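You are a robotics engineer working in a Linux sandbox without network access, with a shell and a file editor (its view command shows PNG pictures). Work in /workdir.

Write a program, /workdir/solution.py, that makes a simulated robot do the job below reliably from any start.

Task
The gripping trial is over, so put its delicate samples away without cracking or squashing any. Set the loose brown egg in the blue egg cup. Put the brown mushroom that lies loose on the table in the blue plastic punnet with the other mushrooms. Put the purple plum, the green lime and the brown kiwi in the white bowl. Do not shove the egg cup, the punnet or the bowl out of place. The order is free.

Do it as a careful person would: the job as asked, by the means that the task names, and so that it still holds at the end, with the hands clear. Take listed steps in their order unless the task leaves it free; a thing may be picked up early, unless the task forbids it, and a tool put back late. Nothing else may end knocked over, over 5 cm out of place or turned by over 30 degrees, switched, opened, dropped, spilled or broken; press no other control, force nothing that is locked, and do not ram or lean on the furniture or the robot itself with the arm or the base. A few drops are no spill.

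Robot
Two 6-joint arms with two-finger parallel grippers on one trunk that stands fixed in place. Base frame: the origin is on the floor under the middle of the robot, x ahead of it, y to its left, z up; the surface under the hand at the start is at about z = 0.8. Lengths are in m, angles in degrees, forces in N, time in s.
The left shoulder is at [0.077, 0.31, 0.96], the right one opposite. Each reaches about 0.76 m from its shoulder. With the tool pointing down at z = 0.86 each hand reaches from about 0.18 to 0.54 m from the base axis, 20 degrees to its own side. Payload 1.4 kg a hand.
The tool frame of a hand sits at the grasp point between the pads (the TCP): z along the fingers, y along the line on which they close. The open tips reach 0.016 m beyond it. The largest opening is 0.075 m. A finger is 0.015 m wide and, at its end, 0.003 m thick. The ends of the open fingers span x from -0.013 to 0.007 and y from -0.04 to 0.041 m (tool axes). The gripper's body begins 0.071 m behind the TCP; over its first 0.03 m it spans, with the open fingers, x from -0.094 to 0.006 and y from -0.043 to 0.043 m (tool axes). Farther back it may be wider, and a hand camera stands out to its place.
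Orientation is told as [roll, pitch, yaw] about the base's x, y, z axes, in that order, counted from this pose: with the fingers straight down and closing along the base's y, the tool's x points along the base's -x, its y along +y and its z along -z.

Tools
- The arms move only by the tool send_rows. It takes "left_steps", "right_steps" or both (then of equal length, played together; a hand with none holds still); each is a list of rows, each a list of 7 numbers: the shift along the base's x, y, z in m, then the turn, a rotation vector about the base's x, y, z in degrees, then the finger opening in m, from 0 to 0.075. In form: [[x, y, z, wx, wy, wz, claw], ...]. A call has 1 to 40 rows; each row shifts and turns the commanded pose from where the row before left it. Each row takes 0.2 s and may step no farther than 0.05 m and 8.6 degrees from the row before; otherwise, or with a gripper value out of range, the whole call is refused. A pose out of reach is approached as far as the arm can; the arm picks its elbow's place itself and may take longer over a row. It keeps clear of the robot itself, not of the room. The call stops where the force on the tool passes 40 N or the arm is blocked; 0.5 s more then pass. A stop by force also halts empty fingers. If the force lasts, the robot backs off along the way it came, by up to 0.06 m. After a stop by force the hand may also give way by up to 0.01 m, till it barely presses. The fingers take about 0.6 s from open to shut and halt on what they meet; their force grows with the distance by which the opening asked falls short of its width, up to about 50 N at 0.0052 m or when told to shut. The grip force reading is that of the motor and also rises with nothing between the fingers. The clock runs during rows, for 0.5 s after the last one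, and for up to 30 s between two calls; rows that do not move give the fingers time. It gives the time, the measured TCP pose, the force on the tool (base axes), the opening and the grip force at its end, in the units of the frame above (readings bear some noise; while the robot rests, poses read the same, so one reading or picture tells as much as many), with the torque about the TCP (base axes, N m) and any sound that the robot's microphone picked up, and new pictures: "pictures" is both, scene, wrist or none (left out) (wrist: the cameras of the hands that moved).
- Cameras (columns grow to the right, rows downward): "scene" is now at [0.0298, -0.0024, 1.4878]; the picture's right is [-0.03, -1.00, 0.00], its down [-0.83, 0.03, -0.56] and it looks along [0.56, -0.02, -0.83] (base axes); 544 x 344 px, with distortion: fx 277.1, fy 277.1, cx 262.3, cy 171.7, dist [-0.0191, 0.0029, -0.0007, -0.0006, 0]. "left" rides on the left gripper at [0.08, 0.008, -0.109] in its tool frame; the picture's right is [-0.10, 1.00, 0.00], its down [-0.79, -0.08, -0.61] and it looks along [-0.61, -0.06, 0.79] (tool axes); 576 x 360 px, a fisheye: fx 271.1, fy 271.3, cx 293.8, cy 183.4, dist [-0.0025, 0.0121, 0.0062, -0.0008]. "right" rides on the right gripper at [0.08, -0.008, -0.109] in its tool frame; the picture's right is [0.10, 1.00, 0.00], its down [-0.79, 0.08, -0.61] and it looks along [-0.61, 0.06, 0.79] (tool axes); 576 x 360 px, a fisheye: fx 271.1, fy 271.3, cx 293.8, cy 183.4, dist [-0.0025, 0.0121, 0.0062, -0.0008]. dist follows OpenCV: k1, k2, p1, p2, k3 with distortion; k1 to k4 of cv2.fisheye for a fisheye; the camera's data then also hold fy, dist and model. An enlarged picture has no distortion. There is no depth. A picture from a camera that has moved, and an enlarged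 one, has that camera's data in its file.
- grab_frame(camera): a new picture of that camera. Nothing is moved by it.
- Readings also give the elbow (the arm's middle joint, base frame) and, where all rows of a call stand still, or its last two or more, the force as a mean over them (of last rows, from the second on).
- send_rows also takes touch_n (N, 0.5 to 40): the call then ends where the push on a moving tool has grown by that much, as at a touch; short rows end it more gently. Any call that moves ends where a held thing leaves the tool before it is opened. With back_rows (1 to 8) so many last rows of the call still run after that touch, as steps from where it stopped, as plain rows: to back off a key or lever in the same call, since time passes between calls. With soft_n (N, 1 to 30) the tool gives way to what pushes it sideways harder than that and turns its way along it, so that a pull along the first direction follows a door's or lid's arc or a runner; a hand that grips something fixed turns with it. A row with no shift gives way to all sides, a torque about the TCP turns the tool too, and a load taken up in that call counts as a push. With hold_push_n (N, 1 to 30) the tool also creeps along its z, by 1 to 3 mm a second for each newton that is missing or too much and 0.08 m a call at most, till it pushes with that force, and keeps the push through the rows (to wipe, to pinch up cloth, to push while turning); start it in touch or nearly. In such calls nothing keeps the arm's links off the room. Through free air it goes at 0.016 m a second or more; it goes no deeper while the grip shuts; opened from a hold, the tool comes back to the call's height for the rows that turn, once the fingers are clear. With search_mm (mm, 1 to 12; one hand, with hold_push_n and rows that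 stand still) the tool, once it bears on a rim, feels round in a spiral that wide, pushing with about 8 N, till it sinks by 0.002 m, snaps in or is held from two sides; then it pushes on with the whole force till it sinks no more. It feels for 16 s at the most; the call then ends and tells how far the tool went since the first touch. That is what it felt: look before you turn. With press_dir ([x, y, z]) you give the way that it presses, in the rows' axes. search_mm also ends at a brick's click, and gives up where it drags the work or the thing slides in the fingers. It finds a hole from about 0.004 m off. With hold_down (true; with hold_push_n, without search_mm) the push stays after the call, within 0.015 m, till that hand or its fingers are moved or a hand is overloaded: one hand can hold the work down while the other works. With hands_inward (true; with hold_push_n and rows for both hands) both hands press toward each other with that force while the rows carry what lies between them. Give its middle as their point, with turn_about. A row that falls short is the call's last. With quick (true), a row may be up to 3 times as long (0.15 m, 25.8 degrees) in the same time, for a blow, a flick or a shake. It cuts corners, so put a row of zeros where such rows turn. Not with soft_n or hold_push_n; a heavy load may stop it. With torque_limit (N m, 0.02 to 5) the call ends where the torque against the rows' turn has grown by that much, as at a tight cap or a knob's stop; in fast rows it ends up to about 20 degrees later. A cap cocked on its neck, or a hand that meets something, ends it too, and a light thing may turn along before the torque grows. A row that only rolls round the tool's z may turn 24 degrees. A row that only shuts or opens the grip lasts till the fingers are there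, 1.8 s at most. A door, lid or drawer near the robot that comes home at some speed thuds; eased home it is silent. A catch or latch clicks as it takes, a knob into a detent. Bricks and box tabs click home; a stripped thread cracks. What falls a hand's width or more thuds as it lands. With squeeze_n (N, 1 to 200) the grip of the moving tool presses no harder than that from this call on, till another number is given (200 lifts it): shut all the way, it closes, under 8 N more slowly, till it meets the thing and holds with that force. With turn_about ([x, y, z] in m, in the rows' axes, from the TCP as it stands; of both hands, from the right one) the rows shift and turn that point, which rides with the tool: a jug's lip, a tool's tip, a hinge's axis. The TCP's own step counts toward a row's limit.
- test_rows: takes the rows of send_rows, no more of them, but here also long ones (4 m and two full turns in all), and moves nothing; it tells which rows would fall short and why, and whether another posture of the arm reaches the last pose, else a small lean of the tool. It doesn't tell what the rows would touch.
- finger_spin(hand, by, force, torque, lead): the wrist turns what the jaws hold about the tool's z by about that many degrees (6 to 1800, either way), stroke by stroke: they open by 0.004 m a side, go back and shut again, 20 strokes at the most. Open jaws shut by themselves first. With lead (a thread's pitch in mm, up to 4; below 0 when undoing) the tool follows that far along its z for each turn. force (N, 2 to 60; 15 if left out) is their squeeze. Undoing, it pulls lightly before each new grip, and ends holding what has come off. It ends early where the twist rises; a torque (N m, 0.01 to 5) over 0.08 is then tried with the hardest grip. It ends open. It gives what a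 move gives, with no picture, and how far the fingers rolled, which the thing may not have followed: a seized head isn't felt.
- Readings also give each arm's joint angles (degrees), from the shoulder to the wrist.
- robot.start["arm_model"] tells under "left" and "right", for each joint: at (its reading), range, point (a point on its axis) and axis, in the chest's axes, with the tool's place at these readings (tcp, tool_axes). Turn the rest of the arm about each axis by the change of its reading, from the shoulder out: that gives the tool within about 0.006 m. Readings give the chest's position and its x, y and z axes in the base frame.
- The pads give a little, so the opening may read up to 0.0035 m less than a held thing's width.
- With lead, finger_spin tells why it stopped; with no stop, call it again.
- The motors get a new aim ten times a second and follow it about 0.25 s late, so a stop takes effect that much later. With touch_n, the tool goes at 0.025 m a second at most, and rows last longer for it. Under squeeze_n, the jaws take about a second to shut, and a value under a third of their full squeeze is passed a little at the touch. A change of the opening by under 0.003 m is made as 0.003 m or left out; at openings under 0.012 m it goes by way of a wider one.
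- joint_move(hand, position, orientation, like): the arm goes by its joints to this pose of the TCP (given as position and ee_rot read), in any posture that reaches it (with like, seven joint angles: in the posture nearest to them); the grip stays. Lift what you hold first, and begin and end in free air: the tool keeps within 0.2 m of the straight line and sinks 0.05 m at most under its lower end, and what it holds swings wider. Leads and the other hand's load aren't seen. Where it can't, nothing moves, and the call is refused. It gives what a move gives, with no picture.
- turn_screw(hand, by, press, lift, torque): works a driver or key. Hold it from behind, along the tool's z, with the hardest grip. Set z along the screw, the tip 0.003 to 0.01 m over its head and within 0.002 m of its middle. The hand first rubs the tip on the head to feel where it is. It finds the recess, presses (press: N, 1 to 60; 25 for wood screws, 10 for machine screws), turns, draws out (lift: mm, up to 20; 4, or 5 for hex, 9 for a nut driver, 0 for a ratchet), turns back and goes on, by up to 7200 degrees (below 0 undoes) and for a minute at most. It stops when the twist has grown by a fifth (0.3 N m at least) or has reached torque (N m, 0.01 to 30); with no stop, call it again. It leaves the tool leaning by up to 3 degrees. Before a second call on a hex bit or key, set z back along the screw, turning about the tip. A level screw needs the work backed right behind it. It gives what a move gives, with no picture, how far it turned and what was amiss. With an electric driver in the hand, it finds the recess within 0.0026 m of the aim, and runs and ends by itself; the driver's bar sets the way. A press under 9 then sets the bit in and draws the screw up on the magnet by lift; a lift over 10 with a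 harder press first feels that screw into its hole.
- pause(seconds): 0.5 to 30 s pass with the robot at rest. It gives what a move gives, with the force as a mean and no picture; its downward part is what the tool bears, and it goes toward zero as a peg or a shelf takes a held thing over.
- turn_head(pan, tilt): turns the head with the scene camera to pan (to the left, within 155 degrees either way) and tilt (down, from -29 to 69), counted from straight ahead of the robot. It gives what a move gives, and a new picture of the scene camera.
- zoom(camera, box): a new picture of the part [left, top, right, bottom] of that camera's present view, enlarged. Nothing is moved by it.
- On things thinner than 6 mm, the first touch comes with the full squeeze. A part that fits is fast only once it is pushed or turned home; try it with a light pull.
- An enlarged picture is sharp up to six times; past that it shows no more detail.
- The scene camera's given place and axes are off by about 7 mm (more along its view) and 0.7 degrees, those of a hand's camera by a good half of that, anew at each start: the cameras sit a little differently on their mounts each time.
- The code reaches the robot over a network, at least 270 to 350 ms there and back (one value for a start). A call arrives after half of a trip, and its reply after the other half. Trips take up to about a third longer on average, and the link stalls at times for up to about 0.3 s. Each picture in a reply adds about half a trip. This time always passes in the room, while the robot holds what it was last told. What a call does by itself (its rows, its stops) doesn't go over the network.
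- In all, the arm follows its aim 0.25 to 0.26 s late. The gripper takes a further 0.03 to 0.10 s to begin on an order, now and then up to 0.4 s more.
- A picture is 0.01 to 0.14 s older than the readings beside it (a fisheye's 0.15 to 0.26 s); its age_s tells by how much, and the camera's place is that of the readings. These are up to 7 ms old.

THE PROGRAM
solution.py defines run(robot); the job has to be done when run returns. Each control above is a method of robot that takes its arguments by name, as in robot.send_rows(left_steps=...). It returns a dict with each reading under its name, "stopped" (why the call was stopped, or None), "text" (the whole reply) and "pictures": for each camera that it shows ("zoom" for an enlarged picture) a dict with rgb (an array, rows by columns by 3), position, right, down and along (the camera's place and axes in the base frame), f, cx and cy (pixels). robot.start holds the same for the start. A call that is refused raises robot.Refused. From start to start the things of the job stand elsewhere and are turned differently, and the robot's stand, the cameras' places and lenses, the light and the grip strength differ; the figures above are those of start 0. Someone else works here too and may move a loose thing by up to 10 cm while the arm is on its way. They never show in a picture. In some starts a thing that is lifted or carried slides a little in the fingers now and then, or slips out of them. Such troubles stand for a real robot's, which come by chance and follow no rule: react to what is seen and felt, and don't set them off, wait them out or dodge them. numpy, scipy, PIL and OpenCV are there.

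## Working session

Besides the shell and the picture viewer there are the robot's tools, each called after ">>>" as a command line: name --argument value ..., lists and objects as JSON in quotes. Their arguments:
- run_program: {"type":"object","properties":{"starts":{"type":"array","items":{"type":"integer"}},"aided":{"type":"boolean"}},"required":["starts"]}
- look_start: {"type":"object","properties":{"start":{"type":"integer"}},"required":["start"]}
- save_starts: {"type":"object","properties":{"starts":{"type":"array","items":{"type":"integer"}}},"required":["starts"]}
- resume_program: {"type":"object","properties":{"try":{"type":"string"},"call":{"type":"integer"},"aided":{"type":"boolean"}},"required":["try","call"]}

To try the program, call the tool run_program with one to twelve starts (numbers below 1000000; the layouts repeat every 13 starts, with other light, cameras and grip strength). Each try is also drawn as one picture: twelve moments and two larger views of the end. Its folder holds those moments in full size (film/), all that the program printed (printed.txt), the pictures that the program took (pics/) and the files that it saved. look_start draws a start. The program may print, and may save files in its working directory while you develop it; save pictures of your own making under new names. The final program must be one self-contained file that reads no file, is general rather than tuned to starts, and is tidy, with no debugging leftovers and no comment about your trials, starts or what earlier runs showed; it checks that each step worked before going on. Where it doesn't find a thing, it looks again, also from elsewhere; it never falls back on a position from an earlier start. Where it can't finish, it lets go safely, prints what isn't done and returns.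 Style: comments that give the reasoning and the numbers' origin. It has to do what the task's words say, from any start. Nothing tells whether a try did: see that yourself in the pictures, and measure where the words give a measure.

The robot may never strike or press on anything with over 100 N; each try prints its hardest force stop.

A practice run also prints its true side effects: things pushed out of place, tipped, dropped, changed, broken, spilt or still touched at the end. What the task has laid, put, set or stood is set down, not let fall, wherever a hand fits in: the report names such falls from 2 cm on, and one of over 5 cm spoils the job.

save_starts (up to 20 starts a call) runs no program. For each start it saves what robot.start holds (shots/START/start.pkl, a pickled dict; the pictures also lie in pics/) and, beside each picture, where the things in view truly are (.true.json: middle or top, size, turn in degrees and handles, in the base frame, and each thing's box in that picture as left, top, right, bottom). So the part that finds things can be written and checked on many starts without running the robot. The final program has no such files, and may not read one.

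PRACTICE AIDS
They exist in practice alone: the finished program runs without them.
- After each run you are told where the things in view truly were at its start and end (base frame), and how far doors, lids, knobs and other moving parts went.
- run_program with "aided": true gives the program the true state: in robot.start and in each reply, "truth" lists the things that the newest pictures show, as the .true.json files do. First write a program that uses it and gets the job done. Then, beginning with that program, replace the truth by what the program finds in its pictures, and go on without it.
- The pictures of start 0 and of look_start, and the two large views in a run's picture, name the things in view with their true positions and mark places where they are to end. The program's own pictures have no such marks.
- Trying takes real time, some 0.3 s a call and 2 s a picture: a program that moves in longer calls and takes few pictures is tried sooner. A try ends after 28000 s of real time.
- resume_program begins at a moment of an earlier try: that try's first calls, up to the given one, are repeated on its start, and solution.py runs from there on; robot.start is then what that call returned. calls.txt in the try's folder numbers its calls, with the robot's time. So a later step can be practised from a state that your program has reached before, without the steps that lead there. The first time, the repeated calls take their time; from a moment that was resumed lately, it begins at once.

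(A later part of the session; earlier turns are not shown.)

```bash
cd /workdir; cat src/c_arm.py src/d_plan.py
```

```text
# ---------------------------------------------------------------------------------------------------
# Moving
# ---------------------------------------------------------------------------------------------------

ROW_TIME = 0.2
FAST, CARRY, SLOW = 0.20, 0.11, 0.05   # top speeds in m/s: empty, loaded, and close to things
TURN_RATE = 190                        # degrees that count as one metre; keeps FAST rows under 8.6 degrees
PLAY = np.array([0.2, 0.75, 0.5, 0.35, 0.35, 0.3])   # degrees by which each joint stops short of its aim, as measured
LEAST_BEND = 24   # degrees, costing 12 mm of reach: at a straighter elbow, friction can read as a force over 40 N
SQUEEZE = 6.0                          # N: holds the kiwi's weight several times over, and soft food dents at 7
TILT_DOUBT = 0.07                      # radians by which the hand may be turned unnoticed, about the TCP


class Kinematics:
    """Closed-form joints of an arm: a turn, three parallel hinges, a sideways hinge and a roll."""

    def __init__(self, model, chest):
        point, axis = np.array(model["point"]) + chest, np.array(model["axis"])
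        wrist = point[6] + axis[6] * ((point[5] - point[6]) @ axis[6])
        self.base = np.array([*point[0, :2], point[1, 2]])
        self.offset = length(point[1, :2] - point[0, :2])
        self.upper, self.fore = length(point[3] - point[1]), length(point[4] - point[3])
        self.neck = length(wrist - point[4])
        self.tool = np.array(model["tool_axes"]) @ (np.array(model["tcp"]) + chest - wrist)
        # The elbow's reading where the arm is stretched.
        self.kink = model["at"][3] - np.degrees(np.arccos(unit(point[3] - point[1]) @ unit(point[4] - point[3])))
        # The turn is kept to the front.
        low, high = np.array(model["range"], float).T
        self.low = np.array([-100, low[1], self.kink + LEAST_BEND, low[4], low[5] - 90, low[6]])
        self.high = np.array([100, high[1], high[3], high[4], high[5] - 90, high[6]])

    def joints(self, position, axes, drawn_in=False):
        """Angles in degrees; `drawn_in` takes too far a pose towards the shoulder, at its own height."""
        wrist = position - axes @ self.tool - self.base
        swing = np.arctan2(wrist[..., 1], wrist[..., 0])
        out = np.stack([np.cos(swing), np.sin(swing), 0 * swing], -1)
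        x, z = axes[..., 0], axes[..., 2]
        side = np.arcsin(np.clip((z * np.cross(UP, out)).sum(-1), -1, 1))
        lean = np.arctan2((z * out).sum(-1), z[..., 2]) % (2 * np.pi)
        far = length(wrist[..., :2]) - self.offset - self.neck * np.sin(lean)
        high = wrist[..., 2] - self.neck * np.cos(lean)
        if drawn_in:
            span = abs(self.upper + self.fore * np.exp(1j * np.radians(self.low[2] - self.kink)))
            far = np.minimum(far, np.sqrt(np.maximum(span ** 2 - high ** 2, 0)))
        cosine = (far ** 2 + high ** 2 - self.upper ** 2 - self.fore ** 2) / (2 * self.upper * self.fore)
        bend = np.arccos(np.clip(cosine, -1, 1))
        shoulder = np.arctan2(far, high) - np.arctan2(self.fore * np.sin(bend), self.upper + self.fore * np.cos(bend))
        unrolled = np.cos(lean)[..., None] * out - np.sin(lean)[..., None] * UP
        roll = np.arctan2((x * np.cross(z, unrolled)).sum(-1), (x * unrolled).sum(-1))
        elbow = bend + np.radians(self.kink)
        return np.degrees(np.stack([swing, shoulder, elbow, lean - shoulder - elbow, side, roll], -1))

    def poses(self, joints):
        swing, shoulder, elbow, pitch, side, roll = np.radians(joints).T[..., None]
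        out = np.hstack([np.cos(swing), np.sin(swing), 0 * swing])

        def leaning(angle):
            return np.sin(angle) * out + np.cos(angle) * UP

        lean = shoulder + elbow + pitch
        wrist = (self.base + self.offset * out + self.upper * leaning(shoulder)
                 + self.fore * leaning(shoulder + elbow - np.radians(self.kink)) + self.neck * leaning(lean))
        z, unrolled = np.cos(side) * leaning(lean) + np.sin(side) * np.cross(UP, out), leaning(lean + np.pi / 2)
        x = np.cos(roll) * unrolled + np.sin(roll) * np.cross(z, unrolled)
        axes = np.stack([x, np.cross(z, x), z], -1)
        return wrist + axes @ self.tool, axes


class Arm:
    """One arm.  `position` and `axes` are where the tool is believed to be: the readings, corrected by
    the `shift` and `twist` that its camera has last found."""

    def __init__(self, robot, side, wood):
        self.robot, self.side, self.sign = robot, side, 1 if side == "left" else -1
        self.kinematics = Kinematics(robot.start["arm_model"][side], np.array(robot.start["chest position"]))
        self.shift, self.twist, self.mount = np.zeros(3), np.eye(3), np.zeros(3)
        self.located_at = None   # the reading at which shift and twist were found
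        self.lead = np.zeros(6)  # degrees by which the joints' aims are ahead of their readings
        self.claw = OPEN
        self.held = None         # the Thing between the fingers, in the tool frame
        self.taken = None        # how it lay on the table, and the reading (position, axes) at which it was taken
        self.broken = set()      # names of things that were heard to break
        self.parked = False
        self.read(robot.start)
        picture = Picture(robot.start["pictures"][side], wood, self, ANY_CAMERA)
        self.mount, self.wood = camera_mount(picture, self), picture.wood

    def read(self, reply):
        self.read_position = np.array(reply[f"{self.side}_position"])
        self.read_axes = Rotation.from_euler("xyz", reply[f"{self.side}_ee_rot"], degrees=True).as_matrix() @ DOWN
        self.opening = reply[f"{self.side}_opening"]

    @property
    def position(self):
        return self.read_position + self.shift

    @property
    def axes(self):
        return self.twist @ self.read_axes

    def joints(self, position, axes, drawn_in=False):
        return self.kinematics.joints(position - self.shift, self.twist.T @ axes, drawn_in)

    def slack(self, position, axes):
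        """Degrees that the tightest joint has left at these poses."""
        joints = self.joints(position, axes)
        return np.minimum(joints - self.kinematics.low, self.kinematics.high - joints).min(-1)

    def doubt(self):
        """Spread of the believed pose.  It grows on the way from where the camera last found the hand, up to
        the scene camera's error plus the arm's (12 mm), and the task's 2 to 6 degrees."""
        share = 1.0
        if self.located_at is not None:
            position, axes = self.located_at
            way = length(self.read_position - position) + length(turn_between(axes, self.read_axes)) / TURN_RATE
            share = min(0.7, 0.2 + way)
        return share * np.array([0.012, 0.012, 0.008, 0.06, 0.06, 0.06])

    def shape(self):
        """Points of the hand and of what it holds, in the tool frame."""
        hand = hand_shape(self.opening)
        return np.vstack([hand, self.held.points(SPARSE)]) if self.held else hand

    def view(self, positions, axes, points):
        """For each position, the share of the points that the camera sees past the fingers and their load."""
        rays = unit((points - positions[:, None]) @ axes - LENS)
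        shape = self.shape()
        # The shape's points lie about 4 degrees apart, and the picture reaches 38 degrees from its middle.
        hidden = (rays @ unit(shape[shape[:, 2] > -0.07] - LENS).T).max(-1) > np.cos(np.radians(2.5))
        return (~hidden & (rays @ LOOK > np.cos(np.radians(35)))).mean(1)

    def send(self, rows, **options):
        # A row may step 0.05 m and 8.6 degrees, and a call may have 40 rows.
        parts = 1 + np.maximum(length(rows[:, :3]) / 0.049, length(rows[:, 3:]) / 8.5).astype(int)
        rows = np.repeat(rows / parts[:, None], parts, 0)
        for first in range(0, len(rows), 40):
            steps = [[*map(float, row), float(self.claw)] for row in rows[first:first + 40]]
            self.parked = False
            reply = self.robot.send_rows(**{f"{self.side}_steps": steps}, **options)
            self.read(reply)
            if self.taken and "crash" in reply.get("heard", ""):
                self.broken.add(self.taken[0].name)
            if stop := reply["stopped"] or "":
                self.lead = np.zeros(6)   # a stop puts the aim on the reading
            if "force" in stop:   # in case it was friction that the arm felt
                self.kinematics.low[2] = min(self.kinematics.low[2] + 5, self.kinematics.kink + LEAST_BEND + 15)
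            # Every sample is over 35 mm thick, so fingers that are closer than 25 mm have lost it.
            if self.held and (self.opening < 0.025 or "left the tool" in stop):
                name, self.held = self.held.name, None
                raise Setback(f"the {name} slipped out of the fingers")
            if stop:
                raise Setback(f"the {self.side} arm {stop}")

    def follow(self, positions, axes, speed):
        """Go along a finely sampled path from the present pose, easing in and out.

        Through friction each joint trails its aim, so the aim leads by that play, on the side to which the
        joint is moving.  Left alone, a change of direction would cost the tool up to 15 mm.
        """
        way = np.maximum(length(np.diff(positions, axis=0)), length(turn_between(axes[:-1], axes[1:])) / TURN_RATE)
        way = np.concatenate([[0], np.cumsum(way + 1e-9)])
        t = np.linspace(0, 1, 2 + int(1.5 * way[-1] / (speed * ROW_TIME)))   # the easing peaks at 1.5 times the mean
        picks = np.interp(t * t * (3 - 2 * t) * way[-1], way, np.arange(len(way))).round().astype(int)
        joints, leads = self.joints(positions[picks], axes[picks], drawn_in=True), [self.lead]
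        joints[0] = self.joints(self.position, self.axes)
        for step in np.diff(joints, axis=0):
            leads.append(np.clip(leads[-1] + 6 * step, -PLAY, PLAY))
        positions, axes = self.kinematics.poses(joints + leads)
        self.lead = leads[-1]
        self.send(np.hstack([np.diff(positions, axis=0), turn_between(axes[:-1], axes[1:])]))
        # What a joint falls short is partly chance, and partly more lead than was reckoned with.
        self.lead = self.lead + np.clip(0.4 * (joints[-1] - self.joints(self.position, self.axes)), -PLAY, PLAY)

    def line(self, position, axes=None, speed=SLOW, early=1):
        """Go straight to a pose; with `early` > 1, make the turn and the level part of the way first."""
        t = np.linspace(0, 1, 400)[:, None]
        ahead = 1 - (1 - t) ** early
        turning = turn_between(self.axes, self.axes if axes is None else axes)
        self.follow(self.position + np.hstack([ahead, ahead, t]) * (position - self.position),
                    Rotation.from_rotvec(ahead * turning, degrees=True).as_matrix() @ self.axes, speed)

    def descend(self, position, axes, within):
        """Come down on a pose, and make up for what the joints leave of the way.

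        If that brings the hand no lower, it has landed: more would only make the soft wrist give way sideways.
        """
        self.line(position, axes, early=8)
        for _ in range(3):
            excess = self.position - position
            if length(excess) < within:
                return
            self.line(position)
            if excess[2] > 0.002 and (self.position - position)[2] > 0.75 * excess[2]:
                break
        if length((self.position - position) / [0.008, 0.008, 0.012]) > 1:
            raise Setback(f"the {self.side} hand does not get to its place")

    def height_over(self, level, axes):
        """The TCP's height at which all of the hand and its load stays above a level."""
        shape = self.shape()
        return level - (axes[..., 2, :] @ shape.T - TILT_DOUBT * length(shape)).min(-1)

    def rise(self, level, speed=CARRY):
        """Go straight up over a level.  After pressing on something, the first try only takes the push off."""
        for _ in range(3):
            missing = self.height_over(level, self.axes) - self.position[2]
            if missing < 0.008:
                return
            self.line(self.position + missing * UP, speed=SLOW if self.held else speed)

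    def travel(self, position, axes, level):
        """Go to a far pose by the joints, so that it stays in reach, and pass over all that is below the level."""
        self.rise(level)
        start, goal = self.joints(self.position, self.axes), self.joints(position, axes, drawn_in=True)
        positions, turned = self.kinematics.poses(np.linspace(start, goal, 800))
        positions, turned = positions + self.shift, self.twist @ turned
        lift = np.maximum(self.height_over(level, turned) - positions[:, 2], 0)
        positions[:, 2] += np.maximum(lift - np.linspace(lift[0], lift[-1], len(lift)), 0)
        self.follow(positions, turned, CARRY if self.held else FAST)

    def park(self, level):
        """Swing out to the side, where the arm hides nothing of the table from the head."""
        if not self.parked:
            axes = self.twist @ orientations([55 * self.sign], [12])[0]
            self.travel(self.shift + [0.26, 0.62 * self.sign, 0.98], axes, level)
            self.parked = True

    def fingers(self, claw):
        self.claw = claw
        self.send(np.zeros((1, 6)), squeeze_n=SQUEEZE)


# ---------------------------------------------------------------------------------------------------
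# Choosing poses.  Costs have no unit: 1 is a slight drawback, 10 a serious one.
# ---------------------------------------------------------------------------------------------------

# Places for a thing along the middle line of the wedge-shaped pads (tool frame), from deep to shallow.
HOLDS = np.array([(-0.0036 + 0.43 * z, 0, z) for z in (-0.001, 0.002, 0.005, 0.008)])
APPROACH_PLAY = 0.022   # by how much the fingers are wider than a thing on the way down to it
RELEASE_PLAY = 0.006    # and after letting go
DROP = 0.003            # each so much by which it is let go higher costs 1
BLOCKED = 1000          # the cost of a pose that is only good for having a closer look
SET_GAP = 0.003         # a thing is let go this far over its seat: about the error of the hand camera


class Terrain:
    """Distance to the nearest thing, on a grid round a place.  Things count as solid down to the table,
    so from a pose that is clear the hand can always go straight up."""
    CELL, HALF, LEVELS, FAR = 0.002, 115, 66, 15

    def __init__(self, things, middle):
        self.corner = np.array([*(middle[:2] - self.HALF * self.CELL), TABLE])
        tops = np.full((2 * self.HALF + 1,) * 2, -1, np.float32)
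        for thing in things:
            cells = (thing.points(DENSE) - self.corner) / self.CELL
            cells = cells[((cells[:, :2] > 0) & (cells[:, :2] < 2 * self.HALF)).all(1)]
            np.maximum.at(tops, tuple(cells[:, :2].round().astype(int).T), cells[:, 2])
        flat = np.minimum([gap_to(tops > level - 0.5) for level in range(self.LEVELS)], self.FAR) ** 2
        field = flat.copy()
        for down in range(1, self.FAR):
            field[down:] = np.minimum(field[down:], flat[:-down] + down ** 2)
        self.field = np.moveaxis(np.sqrt(field), 0, 2) * self.CELL

    def distance(self, points):
        cells = np.clip(((points - self.corner) / self.CELL + 0.5).astype(int), 0, np.array(self.field.shape) - 1)
        return self.field[cells[..., 0], cells[..., 1], cells[..., 2]]

    def room(self, positions, axes, shape, doubt=TILT_DOUBT):
        """For each pose of a shape: the room left to the nearest thing and to the table."""
        points = positions[:, None] + shape @ np.swapaxes(axes, 1, 2)
        margin = doubt * length(shape)
        return (self.distance(points) - margin).min(1), (points[..., 2] - TABLE - margin).min(1)


@dataclass
class Poses:
    """Candidate poses of the tool with their costs."""
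    positions: np.ndarray
    axes: np.ndarray
    costs: np.ndarray

    def where(self, kept):
        return Poses(self.positions[kept], self.axes[kept], self.costs[kept])

    def best(self, purpose, limit=BLOCKED):
        if self.least() >= limit:
            raise Setback(f"no clear pose {purpose}")
        i = self.costs.argmin()
        return self.positions[i], self.axes[i]

    def least(self):
        return self.costs.min(initial=np.inf)


def reach_cost(arm, positions, axes):
    """Poses near a joint's limit are poor, since the hand's error has yet to be made up for."""
    slack = np.minimum(arm.slack(positions, axes), arm.slack(positions + 0.04 * UP, axes) + 8)
    return np.where(slack > 2, 6 * np.exp(-slack / 6), np.inf)


def width_of(thing, axes):
    return np.ptp(axes[..., 1] @ thing.points(SPARSE).T, axis=-1)


def approach_opening(thing, axes):
    radii = RADII[thing.name]
    lengthwise = (axes[..., 1] @ thing.axes[:, 0]) ** 2 > 0.5
    return np.minimum(OPEN, 2 * np.where(lengthwise, radii[0], radii[1]) + APPROACH_PLAY)


def grasps(arm, thing, terrain):
    """Ways to take a thing: across its narrow side or, where a neighbour leaves no room for that, by its ends."""
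    axes = orientations(np.arange(-180, 180, 5), np.arange(-45, 56, 5), np.arange(-21, 22, 7))
    # Taken askew, an oval thing may swing round or squirt out; within 1.5 mm of a true width it stays.
    long, short, _ = 2 * np.array(RADII[thing.name])
    share = (axes[:, :, 1] @ thing.axes[:, 0]) ** 2
    excess = (long - short) * np.minimum(share, 2 - 2 * share)
    if thing.name == MUSHROOM:   # it is taken by the cap's edge
        excess = 0.02 * (axes[:, :, 1] @ thing.axes[:, 2]) ** 2
    costs = (excess / 0.0008 + (long - short) * (share > 0.5) / 0.0006
             + (axes[:, 2, 1] / 0.18) ** 2 + ((axes[:, 2, 0] + 0.2) / 0.55) ** 2)
    axes, costs = axes[excess < 0.004], costs[excess < 0.004]
    # The pads end 16 mm beyond the TCP.  The deeper a thing lies between them, the farther it can slide and
    # still be held, so the fingertips go nearly down to the table.
    middles = HOLDS - ((thing.waist() - thing.position) @ axes * [1, 0, 1])[:, None]
    positions = thing.position - middles @ np.swapaxes(axes, 1, 2)
    poses = Poses(positions.reshape(-1, 3), np.repeat(axes, len(HOLDS), 0),
                  (costs[:, None] + ((HOLDS[:, 2] + 0.004) / 0.0046) ** 2).ravel())
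    poses.costs += reach_cost(arm, poses.positions, poses.axes)
    poses = poses.where(np.isfinite(poses.costs))
    openings = approach_opening(thing, poses.axes)
    for opening in np.unique(openings):
        these = openings == opening
        beside, below = terrain.room(poses.positions[these], poses.axes[these], hand_shape(opening))
        poses.costs[these] += np.where((beside > 0.001) & (below > 0.0005), 10 * np.exp(-beside / 0.004), BLOCKED)
        poses.costs[these] += 3 * np.exp(-np.maximum(below, -0.004) / 0.002)
    return poses.where(poses.costs < poses.least() + 60)


def placings(arm, held, spots, axes, costs, terrain):
    """Ways to set a held thing (tool frame) down: each spot with each orientation, as low as all stays clear.

    `costs` is a table of spots by orientations.
    """
    positions = spots[:, None] - axes @ held.waist()
    poses = Poses(positions.reshape(-1, 3), np.tile(axes, (len(spots), 1, 1)), costs.ravel())
    poses.costs = poses.costs + reach_cost(arm, poses.positions + 0.02 * UP, poses.axes)
    poses = poses.where(np.isfinite(poses.costs))
    hand = hand_shape(width_of(held, np.eye(3)) + RELEASE_PLAY)
    # The load may brush what is beside it, so it counts as 2 mm (8 %) smaller, and by as much lower.
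    load = held.position + 0.92 * (held.points(SPARSE) - held.position)
    lift = np.full(len(poses.costs), 0.064)
    for step in 0.032 / 2 ** np.arange(6):   # halving down to 1 mm
        positions = poses.positions + (lift - step)[:, None] * UP
        clear = np.minimum(*terrain.room(positions - (SET_GAP + 0.002) * UP, poses.axes, load, 0.0)) > 0
        clear[clear] = np.minimum(*terrain.room(positions[clear], poses.axes[clear], hand, 0.035)) >= 0.002
        lift -= step * clear
    poses.positions = poses.positions + lift[:, None] * UP
    beside, below = terrain.room(poses.positions, poses.axes, hand)
    poses.costs += lift / DROP + 2 * np.exp(-beside / 0.005) + 10 * np.exp(-below / 0.008)
    return poses.where(lift < 0.06)


def grid(half_x, half_y, step):
    x, y = np.meshgrid(np.arange(-half_x, half_x + 1e-6, step), np.arange(-half_y, half_y + 1e-6, step))
    return np.column_stack([x.ravel(), y.ravel(), np.zeros(x.size)])


def bearing(arm, point):
    """Heading in degrees from the shoulder to a point."""
    way = point - arm.kinematics.base
    return np.degrees(np.arctan2(way[1], way[0]))


def egg_tilt_cost(cosine):
    """An egg that leans by up to 15 degrees still goes into the cup; beyond 30 it would stay on the rim."""
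    tilt = np.degrees(np.arccos(np.minimum(np.abs(cosine), 1)))
    return np.where(tilt < 28, (tilt / 8) ** 2, np.inf)


def cup_orientations(arm, cup):
    return orientations(bearing(arm, cup.position) + np.arange(-130, 131, 10), np.arange(-70, 71, 4), (-10, 0, 10))


def placings_in(arm, held, vessel, contents, terrain):
    """Ways to set a held thing down in its vessel."""
    heading = bearing(arm, vessel.position)
    if vessel.name == CUP:
        axes = cup_orientations(arm, vessel)
        spots = EGG_SEAT * UP[None]
        costs = egg_tilt_cost(axes[:, 2] @ held.axes[:, 0])[None]
    else:
        axes = orientations(heading + np.arange(-75, 76, 15), np.arange(4, 61, 8))
        if vessel.name == BOWL:
            spots = grid(0.042, 0.042, 0.006)
            spots = spots[length(spots) < 0.046]
            # Three fruits fit side by side on a ring of 28 mm; one in the middle would block the others.
            costs = (2 - len(contents)) * np.minimum(((length(spots) - 0.028) / 0.011)[:, None] ** 2, 1.5)
            spots = spots + (PROFILE[BOWL][-1][1] + 0.021) * UP
        else:
            spots = grid(*(np.array(PUNNET_CORE) - 0.020), 0.005) + 0.023 * UP
            # The mushroom is kept about upright, so that it does not tumble against the others.
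            costs = np.zeros((len(spots), 1)) + 20 * (1 - np.abs(axes[:, 2] @ held.axes[:, 2]))
        costs = costs + 0.5 * (1 + axes[:, :, 0] @ [np.cos(np.radians(heading)), np.sin(np.radians(heading)), 0])
    poses = placings(arm, held, vessel.position + spots @ vessel.axes.T, axes, costs, terrain)
    if vessel.name == CUP:
        # The margins keep the fingers 5 mm over the rim.  Most of that is better spent on a softer landing
        # for the egg, since a touch from above cannot shove the cup.
        seats = TABLE + EGG_SEAT - poses.axes[:, 2] @ held.waist()
        poses.positions[:, 2] = np.maximum(poses.positions[:, 2] - 0.003, seats + SET_GAP)
    return poses


def upending_costs(arm, poses, egg, cup, terrain):
    """For each grasp of the egg, the cost of standing it upright in the cup afterwards."""
    axes = cup_orientations(arm, cup)
    seat = cup.position + EGG_SEAT * UP
    # A ball stands in for the egg here, since it is not yet known how the egg will lie in the hand.
    ends = placings(arm, Thing(FILLING, np.zeros(3)), seat[None], axes, np.zeros(len(axes)), terrain)
    along = egg.axes[:, 0] @ poses.axes
    waists = np.einsum("ni,nij->nj", egg.waist() - poses.positions, poses.axes)
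    ups = ends.axes[:, 2].T.astype(np.float32)
    return (egg_tilt_cost(along @ ups) + waists @ ups / DROP + ends.costs).min(1, initial=np.inf)
```

```bash
cd /workdir; sed -n 1,260p src/e_job.py
```

```text
# ---------------------------------------------------------------------------------------------------
# Finding things in a picture of the whole table
# ---------------------------------------------------------------------------------------------------

def within_reach(points):
    """The part of the table that the job can lie on: ahead of the robot and within an arm's length."""
    return (points[..., 0] > 0.25) & (np.hypot(points[..., 0] - 0.08, np.abs(points[..., 1]) - 0.31) < 0.76)


def spot_vessels(picture, last_seen):
    """Rough places of the vessels: where their colour, laid out on a map of the table, fills their shape
    and not its surroundings.  Places near where one was seen last count for more."""
    cell = 0.005
    x, y = np.mgrid[0.2:0.95:cell, -0.9:0.9:cell]
    patch = cell * (np.indices((57, 57)) - 28)
    radius = np.hypot(*patch)

    def match(name, mask, height, inside, around):
        places = np.dstack([x, y, np.full_like(x, TABLE + height)])
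        u, v = np.moveaxis(picture.pixels(places).astype(np.float32), 2, 0)
        laid_out = cv2.remap(mask.astype(np.float32), u, v, cv2.INTER_LINEAR)
        score = cv2.filter2D(laid_out, -1, inside / inside.sum() - around / around.sum()) * within_reach(places)
        if name in last_seen:
            score -= 0.2 * (length((places - last_seen[name])[..., :2]) > 0.15)
        return score.max(), Thing(name, places.reshape(-1, 3)[score.argmax()] - height * UP)

    blue, punnets = picture.blue(), []
    solid = filled(blue, 0.008 * picture.scale([0.6, 0.0, TABLE]))   # the mushrooms included
    for heading in np.radians(np.arange(-90, 90, 10)):
        axes = turn(heading * UP)
        beyond = (np.abs(np.tensordot(patch, axes[:2, :2], (0, 0))) - PUNNET_CORE).max(2) - 0.015
        score, punnet = match(PUNNET, solid, 0.046, beyond < 0, np.abs(beyond - 0.025) < 0.015)
        punnets.append((score, replace(punnet, axes=axes)))
    full = picture.white() + 0.8 * picture.produce()   # fruit may hide half of the bowl's wall
    bowl = match(BOWL, full, 0.066, np.abs(radius - 0.062) < 0.012, np.abs(radius - 0.090) < 0.010)
    found = {thing.name: thing for score, thing in (max(punnets, key=lambda pair: pair[0]), bowl) if score > 0.4}
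    if PUNNET in found:
        blue &= gap_to(picture.cover(found[PUNNET].points(SPARSE))) > 0.008 * picture.scale(found[PUNNET].position)
    score, cup = match(CUP, blue, 0.020, radius < 0.024, np.abs(radius - 0.050) < 0.010)
    return {**found, CUP: cup} if score > 0.25 else found


def spot_loose(picture, vessels, last_seen):
    """Rough places of the things that lie on the table."""
    lumps, middles, mouths = [], [], [picture.cover(vessel.points(MOUTH)) for vessel in vessels]
    for lump in picture.lumps(picture.produce(), 0.011 * picture.scale([0.75, 0.0, TABLE])):
        middle = picture.on_level(lump.middle, TABLE + 0.023)
        if within_reach(middle) and not any(mouth[tuple(lump.middle[::-1])] for mouth in mouths):
            lumps.append(lump)
            middles.append(middle)
    # All five show a circle of about 23 mm radius, unless they are partly hidden.  Egg and mushroom are
    # alike in the shade, so it also counts that things mostly stay where they were.
    costs = [[picture.tint_misfit(lump.mask, name) + (np.log(lump.radius / picture.scale(middle) / 0.023) / 0.2) ** 2
              + min((length(middle - last_seen.get(name, middle)) / 0.03) ** 2, 5)
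              for lump, middle in zip(lumps, middles)] for name in HOME]
    names = list(HOME)
    return {names[i]: Thing(names[i], middles[j]) for i, j in assign(costs, 24).items()}


def spot_mushrooms(picture, punnet, let_go):
    """What is in the punnet.  The mushrooms are all alike, but no other can be where ours was let go."""
    lumps = picture.lumps(picture.cover(punnet.points(MOUTH)) & ~picture.blue() & ~picture.hand,
                          0.008 * picture.scale(punnet.position))
    middles = [picture.on_level(lump.middle, TABLE + 0.019) for lump in lumps]
    return [Thing(MUSHROOM if length((middle - let_go)[:2]) < 0.035 else FILLING, middle) for middle in middles]


def spot_egg(picture, cup):
    """What is in the egg cup.  An egg behind it could not hide the cup's white inside."""
    inside = picture.cover(cup.position + lathe([(0.018, RIM[CUP])], 0.004))
    shell = filled(picture.produce() | picture.glaring(), 0.003 * picture.scale(cup.position))
    if (inside & shell).sum() > 0.5 * inside.sum():
        return [Thing(EGG, cup.position + (EGG_SEAT - WAIST) * UP, turn([0, -np.pi / 2, 0]))]
    return []


def spot_fruit(picture, bowl):
    """What is in the bowl.  The fruits touch and hide each other, so each pixel goes to the nearest hue."""
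    names = [name for name in HOME if HOME[name] == BOWL]
    scale = picture.scale(bowl.position + 0.04 * UP)
    rim = bowl.points(COLOURED)
    near_rim = np.zeros(picture.size, np.uint8)
    for pixel in picture.pixels(rim[(rim - bowl.position)[:, :2] @ (picture.origin - bowl.position)[:2] > 0]):
        cv2.circle(near_rim, pixel.round().astype(int), round(0.005 * scale), 1, -1)
    nearest = np.argmin([np.hypot(picture.red - TINT[name][1], (picture.yellow - TINT[name][2]) / 2)
                         for name in names], 0)
    produce, found = picture.produce() & picture.cover(bowl.points(MOUTH)), []
    for i, name in enumerate(names):
        # Where two colours meet, a thin seam may look like the third.
        mask = cv2.morphologyEx((produce & (nearest == i)).astype(np.uint8), cv2.MORPH_OPEN, disc(0.003 * scale))
        mask = filled(main_parts(mask > 0, 0.3), 0.003 * scale)
        if mask.sum() < 0.15 * np.pi * (0.024 * scale) ** 2:
            continue
        # A fruit's middle is 32 mm up in the bottom of the bowl, and 52 mm where it leans on the wall.
        thing = Thing(name, picture.on_level(np.argwhere(mask).mean(0)[::-1], TABLE + 0.042))
        if outline := picture.outline(mask, near_rim > 0):
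            fits = [fit([replace(thing, axes=turn(heading * UP), outlines=(outline,))],
                        [[0.015, 0.015, 0.008, 0.4, 0.4, 0.4]]) for heading in np.radians([0, 60, 120])]
            thing = min(fits, key=lambda result: result.cost).things[0]
        # A glossy fruit mirrors the bowl at its edge, so it looks up to 10 % smaller and farther than it is.
        # It lies where on its line of sight it just touches the bowl or another fruit.
        nearer = np.arange(-0.005, 0.04, 0.001)
        places = thing.position + nearer[:, None] * unit(picture.origin - thing.position)
        gaps = Terrain([bowl, *found], bowl.position).distance(places) - RADII[name][2]
        costs = (gaps / 0.002) ** 2 + (nearer / 0.012 - (name != KIWI)) ** 2
        found.append(replace(thing, position=places[costs.argmin()]))
    return found


# ---------------------------------------------------------------------------------------------------
# The job
# ---------------------------------------------------------------------------------------------------

ATTEMPTS = 6   # for each thing
DETOUR = 15    # the cost of laying the egg down to take it anew; it grows by as much each time


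class Job:
    def __init__(self, robot):
        self.robot = robot
        self.overview = self.head_picture()
        self.arms = [Arm(robot, side, self.overview.wood) for side in ("left", "right")]
        self.things = {}      # by name: the vessels, and what lies loose on the table
        self.contents = {}    # by vessel: what is in it, told from its foot
        self.measured = {}    # rough place and fitted shape of each thing that has been left alone since
        self.last_seen = {}   # places
        self.handled = set()  # things that have been picked up
        self.astray = []      # names of things that were missed at their place, in that order
        self.attempts = dict.fromkeys(HOME, 0)
        self.detour = DETOUR

    # ----- what is where ---------------------------------------------------------------------------

    def done(self):
        return {thing.name for contents in self.contents.values() for thing in contents} & self.whole()

    def whole(self):
        return {name for name in HOME if not any(name in arm.broken for arm in self.arms)}

    def everything(self, but=None):
        things = [thing for thing in self.things.values() if thing.name != but]
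        for name, contents in self.contents.items():
            if vessel := self.things.get(name):
                things += [thing.out_of(vessel.position, np.eye(3)) for thing in contents]
        return things

    def level(self):
        """A height 15 mm over everything, wherever it may have been moved."""
        return 0.015 + max([thing.points(SPARSE)[:, 2].max() for thing in self.everything()] + [TABLE + RIM[BOWL]])

    def close_up(self, picture, things):
        """An enlarged picture of these things, or the picture itself if they nearly fill it."""
        pixels = picture.pixels(np.vstack([thing.points(SPARSE) for thing in things]))
        margin = 0.014 * picture.scale(things[0].position)
        low, high = np.clip([pixels.min(0) - margin, pixels.max(0) + margin], 0, picture.size[::-1])
        if (high - low).max() > 0.85 * picture.size[0] or (high - low).min() < 8:
            return picture
        reply = self.robot.zoom(camera=picture.arm.side if picture.arm else "scene",
                                box=[int(value) for value in (*low, *high)])
        return Picture(reply["pictures"]["zoom"], picture.wood, picture.arm)

    def measure(self, picture, rough):
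        """Fit the shapes of newly spotted things to enlarged pictures, unless they still lie as they did."""
        for name, guess in rough.items():
            if name in self.things:
                continue
            if name not in self.measured or length(self.measured[name][0] - guess.position) > 0.004:
                near = self.close_up(picture, [guess])
                outline = recognise(near, list({**rough, **self.things}.values()), 0.03).get(name)
                thing = best_lie(replace(guess, outlines=(outline,)), 0.015).things[0] if outline else guess
                self.measured[name] = guess.position, thing
            self.things[name] = self.measured[name][1]

    def inspect(self, name, picture):
        """Note what is in a vessel.  What was seen in it before and does not show now is taken to be hidden."""
        vessel, carried = self.things[name], self.handled - set(self.things)
        picture = self.close_up(picture, [vessel])
        if name == PUNNET:
            found = spot_mushrooms(picture, vessel, self.last_seen[MUSHROOM] if MUSHROOM in carried else np.inf)
        else:
            found = (spot_egg if name == CUP else spot_fruit)(picture, vessel)
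        found = [thing.into(vessel.position, np.eye(3)) for thing in found if thing.name in {*carried, FILLING}]
        names = {thing.name for thing in found}
        self.contents[name] = found + [thing for thing in self.contents.get(name, []) if thing.name not in names]

    def head_picture(self):
        return Picture(self.robot.turn_head(pan=0, tilt=52)["pictures"]["scene"], WOOD, doubt=ANY_LIGHT)

    def views(self):
        """Pictures of the table: from the head with the arms out of the way, then from each hand, held high,
        looking ahead and across."""
        for arm in self.arms:
            arm.park(self.level())
        self.overview = self.head_picture()
        yield self.overview
        for arm in self.arms:
            for x, heading, pitch in ((0.42, 0, 20), (0.52, -55, 35)):
                axes = orientations([heading * arm.sign], [pitch])[0]
                arm.travel(np.array([x, 0.28 * arm.sign, 1.0]), axes, self.level())
                yield self.look(arm)
            arm.park(self.level())

    def survey(self):
        """Look from one place after another, until each thing is seen on the table or in its vessel."""
        for picture in self.views():
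            if picture is self.overview:
                self.things = {}
            self.measure(picture, spot_vessels(picture, self.last_seen))
            vessels = [name for name in VESSELS if name in self.things]
            loose = spot_loose(picture, [self.things[name] for name in vessels], self.last_seen)
            # Until its vessel is found, there is no telling whether a thing is in it.
            loose = {name: thing for name, thing in loose.items() if HOME[name] in vessels}
            if picture is self.overview:   # what lies on the table is in no vessel, whatever was believed
                for contents in self.contents.values():
                    contents[:] = [thing for thing in contents if thing.name not in loose]
            self.measure(picture, {name: thing for name, thing in loose.items() if name not in self.done()})
            self.last_seen.update({name: thing.position for name, thing in self.things.items()})
            for name in vessels:
                lost = self.handled - self.done() - set(self.things)
                if name not in self.contents or name in map(HOME.get, lost):
                    self.inspect(name, picture)
            if self.done() | set(self.things) >= {*self.whole(), *VESSELS}:
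                return

    def fit_hand(self, arm, outlines, focus=None):
        """How the hand's believed pose and the things' places have to change to agree with these outlines."""
        seen = [replace(thing, outlines=(outlines[name], *thing.outlines[:2 * (name == focus)]))
                for name, thing in self.things.items() if name in outlines]
        if not seen:
            return Fit([], [], np.zeros(3), np.eye(3), 0.0)
        # The scene camera places things against each other to about 3 mm.
        return fit(seen, [resting_spread(thing.name, 0.003) for thing in seen], arm.position, arm.doubt())

    def look(self, arm, focus=None):
        """Find the hand among the things with its own camera; measure the focus, and what it holds, closely."""
        data = self.robot.grab_frame(camera=arm.side)["pictures"][arm.side]
        wide = Picture(data, arm.wood, arm)
        # A first, generous search tells where the things seem to be from this hand.
        rough = self.fit_hand(arm, recognise(wide, self.everything(), 0.025 + 3 * arm.doubt()[0]))
        seeming = [thing.into(arm.position + rough.shift, rough.twist).out_of(arm.position, np.eye(3))
                   for thing in self.everything()]
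        outlines = recognise(wide, seeming, 0.02)
        subjects = [thing for thing in seeming if thing.name == focus] + ([wide.held] if wide.held else [])
        if subjects:
            near = self.close_up(wide, subjects)
            coloured = recognise(near, seeming, 0.02)
            others = [thing for thing in seeming if thing.name in self.things] + subjects
            for thing in subjects:
                if outline := sharpened(near, thing, coloured.get(thing.name, outlines.get(thing.name)), others):
                    outlines[thing.name] = outline
        if arm.held:
            self.measure_held(arm, outlines.get(arm.held.name))

        result = self.fit_hand(arm, outlines, focus)
        arm.shift, arm.twist = arm.shift + result.shift, result.twist @ arm.twist
        arm.located_at = arm.read_position, arm.read_axes
        seen = {thing.name: thing for thing, miss in zip(result.things, result.misses) if miss < 0.002}
        self.things.update({name: replace(thing, outlines=self.things[name].outlines) for name, thing in seen.items()})
```

```bash
cd /workdir; sed -n 260,490p src/e_job.py; cat dev/build.py dev/tail.py dev/n.sh
```

```text
        self.things.update({name: replace(thing, outlines=self.things[name].outlines) for name, thing in seen.items()})
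        if focus:
            if focus not in seen:
                self.miss(focus)
            self.things[focus] = best_lie(seen[focus], 0.0005).things[0] if focus in HOME else seen[focus]
        picture = Picture(data, arm.wood, arm)
        if focus in HOME:
            self.check_neighbours(picture, focus, seen)
        return picture

    def miss(self, name):
        self.astray.append(name)
        raise Setback(f"the {name} is not where it was")

    def check_neighbours(self, picture, focus, seen):
        """A neighbour that has been moved may now be in the hand's way.  The head sees what the hand does not."""
        scene = Picture(self.robot.grab_frame(camera="scene")["pictures"]["scene"], self.overview.wood)
        for name, thing in self.things.items():
            # 0.1 m for the move, and 0.25 m for the hand and a vessel.  A doubt that keeps coming is false.
            if name not in seen and length(thing.position - self.things[focus].position) < 0.35:
                vacancy = max(picture.vacancy(thing), scene.vacancy(thing) - self.overview.vacancy(thing))
                if vacancy > 0.3 and self.astray.count(name) < 2:
                    self.miss(name)

    @staticmethod
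    def measure_held(arm, outline):
        """A held thing may have slid along the pads, or swung about the line between them."""
        if outline:
            outline = replace(outline, origin=(outline.origin - arm.position) @ arm.axes, rays=outline.rays @ arm.axes)
            result = fit([replace(arm.held, outlines=(outline,))], [[0.005, 0.001, 0.005, 0.12, 0.12, 0.12]])
            # The pads keep it centred; an outline that says otherwise has merged with something behind it.
            if result.misses[0] < 0.002 and abs(result.things[0].position[1]) < 0.002:
                arm.held = result.things[0]

    # ----- taking and putting ----------------------------------------------------------------------

    def vantage(self, arm, position, axes, focus, leeway):
        """A place for a look, within `leeway` beside a position: from there the egg might hide the whole cup."""
        if focus != CUP:
            return position
        places = position + grid(leeway, leeway, leeway / 4)
        view = arm.view(places, axes, self.things[CUP].position + lathe([(0.025, RIM[CUP])], 0.004))
        # The way from where the hand is counts too, so that it does not waver between two sides.
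        ways = (length(places - position) + 0.3 * length(places - arm.position)) / leeway
        return places[(ways - 5 * np.minimum(view, 0.7) + 5 * (arm.slack(places, axes) < 0)).argmin()]

    def go_over(self, arm, position, axes, focus):
        """Travel to above a pose, a little back along the fingers, from where the camera sees the place."""
        lookout = position - 0.04 * axes[:, 2]
        lookout[2] = max(position[2] + 0.05, arm.height_over(self.level(), axes))
        if focus == BOWL:
            lookout[2] = max(lookout[2], BOWL_VIEW + 0.025 - axes[2] @ CAMERA)
        arm.travel(self.vantage(arm, lookout, axes, focus, 0.06), axes, self.level())

    def approach(self, arm, focus, plan, standoff, within):
        """Bring the hand to the best pose of a plan, which is made anew after each look.

        The last look is taken from `standoff` above the pose, so that little can go astray after it.
        With no standoff, the look from above everything has to do.
        """
        purpose = f"at the {focus or 'table'}"
        position, axes = plan().best(purpose, np.inf)
        self.go_over(arm, position, axes, focus)
        for _ in range(6):
            was = self.things.get(focus)
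            self.look(arm, focus)
            poses = plan()
            # A change of mind has to pay for itself; going along with a thing that has been moved is none.
            same = position + self.things[focus].position - was.position if focus else position
            poses.costs += (np.minimum((length(turn_between(axes, poses.axes)) / 9) ** 2, 8)
                            + np.minimum((length(poses.positions - same) / 0.012) ** 2, 4))
            before, (position, axes) = position, poses.best(purpose)
            if not arm.held:
                arm.claw = approach_opening(self.things[focus], axes)
            halt = self.vantage(arm, position + standoff * UP, axes, focus, 0.016)
            way, turning = halt - arm.position, length(turn_between(arm.axes, axes))
            if turning > 20 or length((position - before)[:2]) > 0.045:
                self.go_over(arm, position, axes, focus)
            elif not standoff or (length(way) < 0.012 and turning < 8):
                arm.descend(position, axes, within)
                return
            else:
                if length(way[:2]) > 0.015:
                    arm.rise(self.level())
                arm.line(halt, axes, CARRY, early=8)
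        raise Setback(f"the hand does not come to rest {purpose}")

    def terrain(self, name, but=None):
        return Terrain(self.everything(but), self.things[name].position)

    def grasps(self, arm, name):
        poses = grasps(arm, self.things[name], self.terrain(name, but=name))
        if name == EGG:
            costs = upending_costs(arm, poses, self.things[EGG], self.things[CUP], self.terrain(CUP, but=EGG))
            poses.costs += np.minimum(costs, self.detour)
        return poses

    def placings(self, arm, held):
        home = HOME[held.name]
        return placings_in(arm, held, self.things[home], self.contents[home], self.terrain(home, but=held.name))

    def take(self, arm, name):
        self.measured.pop(name, None)
        arm.claw = OPEN
        self.approach(arm, name, lambda: self.grasps(arm, name), 0.035, 0.004)
        arm.fingers(0.0)
        arm.taken = self.things.pop(name), arm.read_position, arm.read_axes
        thing = arm.taken[0].into(arm.position, arm.axes)
        # The pads give by up to 3.5 mm.  Much less than that means a grip on the very edge, or on nothing.
        if not -0.009 < arm.opening - width_of(thing, np.eye(3)) < 0.006:
            raise Setback(f"the fingers closed to {arm.opening * 1000:.0f} mm on the {name}")
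        thing.position[1] = 0   # the pads centre it
        arm.held = thing
        self.handled.add(name)
        arm.rise(self.level())

    def release(self, arm):
        self.last_seen[arm.held.name] = arm.held.out_of(arm.position, arm.axes).position
        arm.held = None
        arm.fingers(min(OPEN, arm.opening + RELEASE_PLAY + 0.002))
        arm.rise(self.level(), SLOW)

    def put(self, arm):
        # The bowl is roomy and has to be seen from high up.  The cup is only 3 mm wider than the egg.
        home = HOME[arm.held.name]
        standoff, within = {BOWL: (0.0, 0.005), PUNNET: (0.035, 0.003), CUP: (0.024, 0.002)}[home]
        self.approach(arm, home, lambda: self.placings(arm, arm.held), standoff, within)
        position, axes = arm.position, arm.axes
        self.release(arm)
        if home == BOWL:   # fruit rolls, and only from above can the room for the next one be measured
            arm.claw = OPEN
            self.go_over(arm, position, axes, BOWL)
            self.inspect(BOWL, self.look(arm, BOWL))

    def free_spot(self, arm, was):
        """A place of bare wood, well inside the table's edge and the arm's reach, near where a thing was."""
        spots = grid(0.25, 0.4, 0.01) + [0.5, was.position[1], TABLE]
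        picture = self.overview
        bare = picture.bare() | (gap_to(picture.cover(was.points(SPARSE))) < 4)
        u, v = np.clip(picture.pixels(spots), 0, np.array(picture.size[::-1]) - 1).astype(int).T
        clear = gap_to(~ndimage.binary_closing(bare, iterations=2))[v, u] / picture.scale(was.position)
        apart = np.min([length(spots[:, None, :2] - thing.points(SPARSE)[::5, :2]).min(1)
                        for thing in self.everything()], 0)
        # With the tool pointing down, the arm has most freedom about 0.42 m from its shoulder.
        costs = (((length((spots - arm.kinematics.base)[:, :2]) - 0.42) / 0.05) ** 2
                 + 30 * np.exp(-clear / 0.018) + 30 * np.exp(-apart / 0.03) + length(spots - was.position) / 0.04)
        if HOME[was.name] in self.astray[-1:]:   # it may now stand anywhere within 0.1 m of where it was
            costs += 20 * (length(spots[:, None] - self.things[HOME[was.name]].points(SPARSE)[::5]).min(1) < 0.14)
        return spots[(costs + 100 * (clear < 0.025)).argmin()]

    def lay_down(self, arm):
        """Set the held thing on the table.  An egg is laid across the arm: so it is easiest to stand up."""
        was = arm.taken[0]
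        spot = self.free_spot(arm, was) + 0.016 * UP
        axes = orientations(bearing(arm, spot) + np.arange(-130, 131, 5), np.arange(-40, 56, 5), (-14, -7, 0, 7, 14))

        def plan():
            lie = axes @ arm.held.axes
            if was.name == EGG:
                outward = unit((spot - arm.kinematics.base) * [1, 1, 0])
                costs = ((lie[:, 2, 0] + 0.17) / 0.15) ** 2 + (lie[:, :, 0] @ outward / 0.3) ** 2
            else:
                costs = 60 * (1 - lie[:, 2] @ was.axes[2])
            return placings(arm, arm.held, spot[None], axes, costs[None], Terrain(self.everything(), spot))

        self.approach(arm, None, plan, 0.03, 0.004)
        self.release(arm)

    def put_back(self, arm):
        """The last resort: at the readings at which a thing was taken it is back on the table."""
        position, axes = arm.taken[1] + arm.shift + SET_GAP * UP, arm.twist @ arm.taken[2]
        self.go_over(arm, position, axes, None)
        arm.line(position, axes, early=8)
        self.release(arm)

    def cost_with(self, arm, name):
        poses = self.grasps(arm, name)
        if name == EGG or not np.isfinite(poses.least()):
            return poses.least()
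        held = self.things[name].into(*poses.best(f"at the {name}", np.inf))
        return poses.least() + min(self.placings(arm, held).least(), DETOUR * 4)

    def move(self, name):
        """One attempt to put a thing in its vessel.  An egg that this grip cannot stand up stays in the hand."""
        arm = min(self.arms, key=lambda arm: self.cost_with(arm, name))
        self.take(arm, name)
        if name == EGG and self.placings(arm, arm.held).least() > self.detour + 8:
            self.detour += DETOUR
        else:
            self.put(arm)

    def free_hands(self):
        """Leave the hands empty, open and over everything."""
        for arm in self.arms:
            try:
                if arm.held:
                    self.lay_down(arm)
            finally:
                if arm.held:
                    self.put_back(arm)
            if arm.claw == 0:   # after a poor grip, which may still pinch something
                arm.fingers(min(OPEN, arm.opening + APPROACH_PLAY))
            arm.rise(self.level())

    def step(self):
        """Look at the table and try the next thing.  Returns whether there was one."""
        self.free_hands()
        self.survey()
        waiting = [name for name in HOME if name in self.whole() & set(self.things) and self.attempts[name] < ATTEMPTS]
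        if waiting:
            # What has failed twice waits for the others, which may be in its way.  The egg is last by HOME's
            # order: the hand has to swing low and wide to stand it up.
            name = min(waiting, key=lambda name: self.attempts[name] // 2)
            self.attempts[name] += 1
            self.move(name)
        return bool(waiting)


def run(robot):
    job = Job(robot)
    for _ in range(len(HOME) * ATTEMPTS + 3):   # the last rounds only free the hands and look
        try:
            if not job.step():
                break
        except Exception as trouble:   # whatever it was, the safe way on is to set down what is held and look
            print(f"{trouble}; looking again")
    for name, home in HOME.items():
        if name in job.done():
            print(f"the {name} is in the {home}")
        else:
            print(f"NOT DONE: the {name}", f"has not been set in the {home}" if name in job.whole() else "broke")
import glob,sys
src=''.join(open(f).read() for f in sorted(glob.glob('/workdir/src/[a-y]_*.py')))
if sys.argv[1:]!=['clean']: src+=open('/workdir/dev/tail.py').read()
open('/workdir/solution.py','w').write(src);compile(src,'s','exec')


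# ======== development only ========
import pickle, time, traceback
np.set_printoptions(precision=1, suppress=True, linewidth=170)
_run = run
LOG, TXT, CAP = [], [], 420
def note(*a): TXT.append(' '.join(str(x) for x in a))
_NM={'egg':EGG,'egg cup':CUP,'brown mushroom':MUSHROOM,'mushroom punnet':PUNNET,'plum':PLUM,'cereal bowl':BOWL,'lime':LIME,'kiwi':KIWI}
class Rec:
    def __init__(s, robot): s.r, s.start, s.Refused, s.truth, s.t, s.n = robot, robot.start, robot.Refused, {}, 0, 0; LOG.append(('start', {}, robot.start))
    def __getattr__(s, k):
        def call(**kw):
            if s.n > CAP: raise KeyboardInterrupt('too many calls')
            r = getattr(s.r, k)(**kw); LOG.append((k, kw, r)); s.t = r.get('time', s.t); s.n += 1
            for t in r.get('truth') or []:
                if t['name'] in _NM and t['centre'][0] < 0.95: s.truth[_NM[t['name']]] = t
            return r
        return call
def hpr(R):
    e = Rotation.from_matrix(R @ DOWN.T).as_euler('ZXY', degrees=True); return np.array([e[0], -e[2], e[1]]).round(0)
def _wrap(cls, name, after):
    f = getattr(cls, name)
    def g(self, *a, **k):
        t = time.process_time()
        try: r = f(self, *a, **k)
        except Setback as e: note(f'#{getattr(self.robot, "n", 0)} !', name, e); raise
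        after(self, a, r, time.process_time() - t); return r
    setattr(cls, name, g)
def _true(j, n):
    t = j.robot.truth.get(n)
    if t is None: return None
    p = np.array(t['centre'])
    if n in VESSELS: p[2] = TABLE
    if n == MUSHROOM: p[2] += 0.0048
    return p
def _err(j, t):
    p = _true(j, t.name); return '' if p is None else f'err{(t.position - p) * 1000}'
def _lie(t): a = t.axes[:, 0]; return f'h{np.degrees(np.arctan2(a[1], a[0])):.0f}/d{-np.degrees(np.arcsin(a[2])):.0f}'
SAID = {}
def _survey(j, a, r, dt):
    note(f'#{j.robot.n} t={j.robot.t:.0f} SURVEY cpu{dt:.1f} done', sorted(j.done()), {k: len(v) for k, v in j.contents.items()})
    for t in j.everything():
        if t.name in j.things and length(SAID.get(t.name, 0) - t.position) > 1e-4: SAID[t.name] = t.position; note('     ', t.name, t.position * 1000, _lie(t), _err(j, t))
def _look(j, a, r, dt):
    arm, f = a[0], (a[1:] or [None])[0]
    s = f'#{j.robot.n} t={j.robot.t:.0f} look {arm.side} {f} cpu{dt:.1f} at{arm.position * 1000}{hpr(arm.axes)} shift{arm.shift * 1000} twist{turn_between(np.eye(3), arm.twist)}'
    if f: s += f' {_lie(j.things[f])} {_err(j, j.things[f])}'
    if arm.held: s += f' held{arm.held.position * 1000} {_err(j, arm.held.out_of(arm.position, arm.axes))}'
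    note(s)
_fit, TWICE = fit, []
def fit(things, *a):
    r = _fit(things, *a)
    if len(a) > 1 and (TWICE.append(0) or len(TWICE) % 2 == 0): note('        fit', ' '.join(f'{t.name[:5]}:{len(t.outlines[0].rays)}/{m * 1000:.1f}/{length(t.position - g.position) * 1000:.0f}' for t, g, m in zip(r.things, things, r.misses)))
    return r
_wrap(Job, 'survey', _survey); _wrap(Job, 'look', _look)
def _appr(j, a, r, dt):
    arm = a[0]
    note(f'#{j.robot.n} t={j.robot.t:.0f} ARRIVED {a[1]} cpu{dt:.1f} at{arm.position * 1000}{hpr(arm.axes)}')
    if VERBOSE: j.robot.grab_frame(camera=arm.side)
    if arm.held:
        h = arm.held.out_of(arm.position, arm.axes); note('      release', h.position * 1000, _lie(h), _err(j, h), 'true', _true(j, h.name) is not None and _true(j, h.name) * 1000, j.robot.truth.get(h.name, {}).get('tilt'))
_wrap(Job, 'approach', _appr)
_wrap(Job, 'cost_with', lambda j, a, r, dt: note('   cost', a[0].side, a[1], round(r, 1), f'cpu{dt:.1f}'))
_wrap(Job, 'take', lambda j, a, r, dt: note(f'#{j.robot.n} TOOK', a[1], 'opening', a[0].opening, 'held', a[0].held.position * 1000))
_step = Job.step
def step(j):
    try: return _step(j)
    except Setback as e: note('  !! step', e); raise
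    except Exception: note(traceback.format_exc()); print(traceback.format_exc()[-500:]); raise
Job.step = step
def _insp(j, a, r, dt):
    v = j.things[a[0]]; e = _true(j, a[0]); e = 0 if e is None else v.position - e
    note(f'#{j.robot.n} inspect', a[0], 'hand' if a[1].arm else 'head', len(j.contents[a[0]]), *[f'{t.name}{t.position * 1000}{_err(j, t.out_of(v.position - e, np.eye(3)))}' for t in j.contents[a[0]] if t.name != FILLING])
_wrap(Job, 'inspect', _insp)
_wrap(Picture, 'vacancy', lambda p, a, r, dt: r > 0.1 and note('      vacancy', 'hand' if p.arm else 'head', a[0].name, round(r, 2)))
VERBOSE = False
def run(robot):
    global VERBOSE
    VERBOSE = 'truth' in robot.start
    t = time.time()
    try: _run(Rec(robot))
    except BaseException: note(traceback.format_exc()); print(traceback.format_exc()[-600:])
    finally:
        note('real', round(time.time() - t))
        for k, kw, r in LOG:
            for p in r.get('pictures', {}).values():
                if isinstance(p['rgb'], np.ndarray): p['rgb'] = cv2.imencode('.png', p['rgb'])[1].tobytes()
        pickle.dump(LOG, open('log.pkl', 'wb')); open('notes.txt', 'w').write('\n'.join(TXT) + '\n')
        pickle.dump(STATES, open('states.pkl', 'wb'))
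STATES = {}
def _plain(t): return t and (t.name, t.position, t.axes, [(o.origin, o.rays, o.blur, o.traced) for o in t.outlines])
def _snap(name):
    f = getattr(Job, name)
    def g(j, *a):
        STATES[j.robot.n + 1] = dict(call=name, side=a and a[0].side, focus=(a[1:] or [None])[0], things=[_plain(t) for t in j.things.values()],
            contents={k: [_plain(t) for t in v] for k, v in j.contents.items()}, handled=set(j.handled), last_seen=dict(j.last_seen), truth=dict(j.robot.truth),
            arms={m.side: {**{k: v for k, v in vars(m).items() if k not in ('robot', 'kinematics', 'taken')}, 'held': _plain(m.held)} for m in j.arms})
        return f(j, *a)
    setattr(Job, name, g)
_snap('look'); _snap('survey')
#!/bin/bash
# usage: n.sh RUN [grep pattern]
grep -v "  fit " /workdir/runs/*$1/notes.txt | sed 's/  */ /g; s/ cpu[0-9.]*//; s/\[ /[/g; s/ \]/]/g' | grep -E "${2:-.}" | cut -c1-${3:-210}
```

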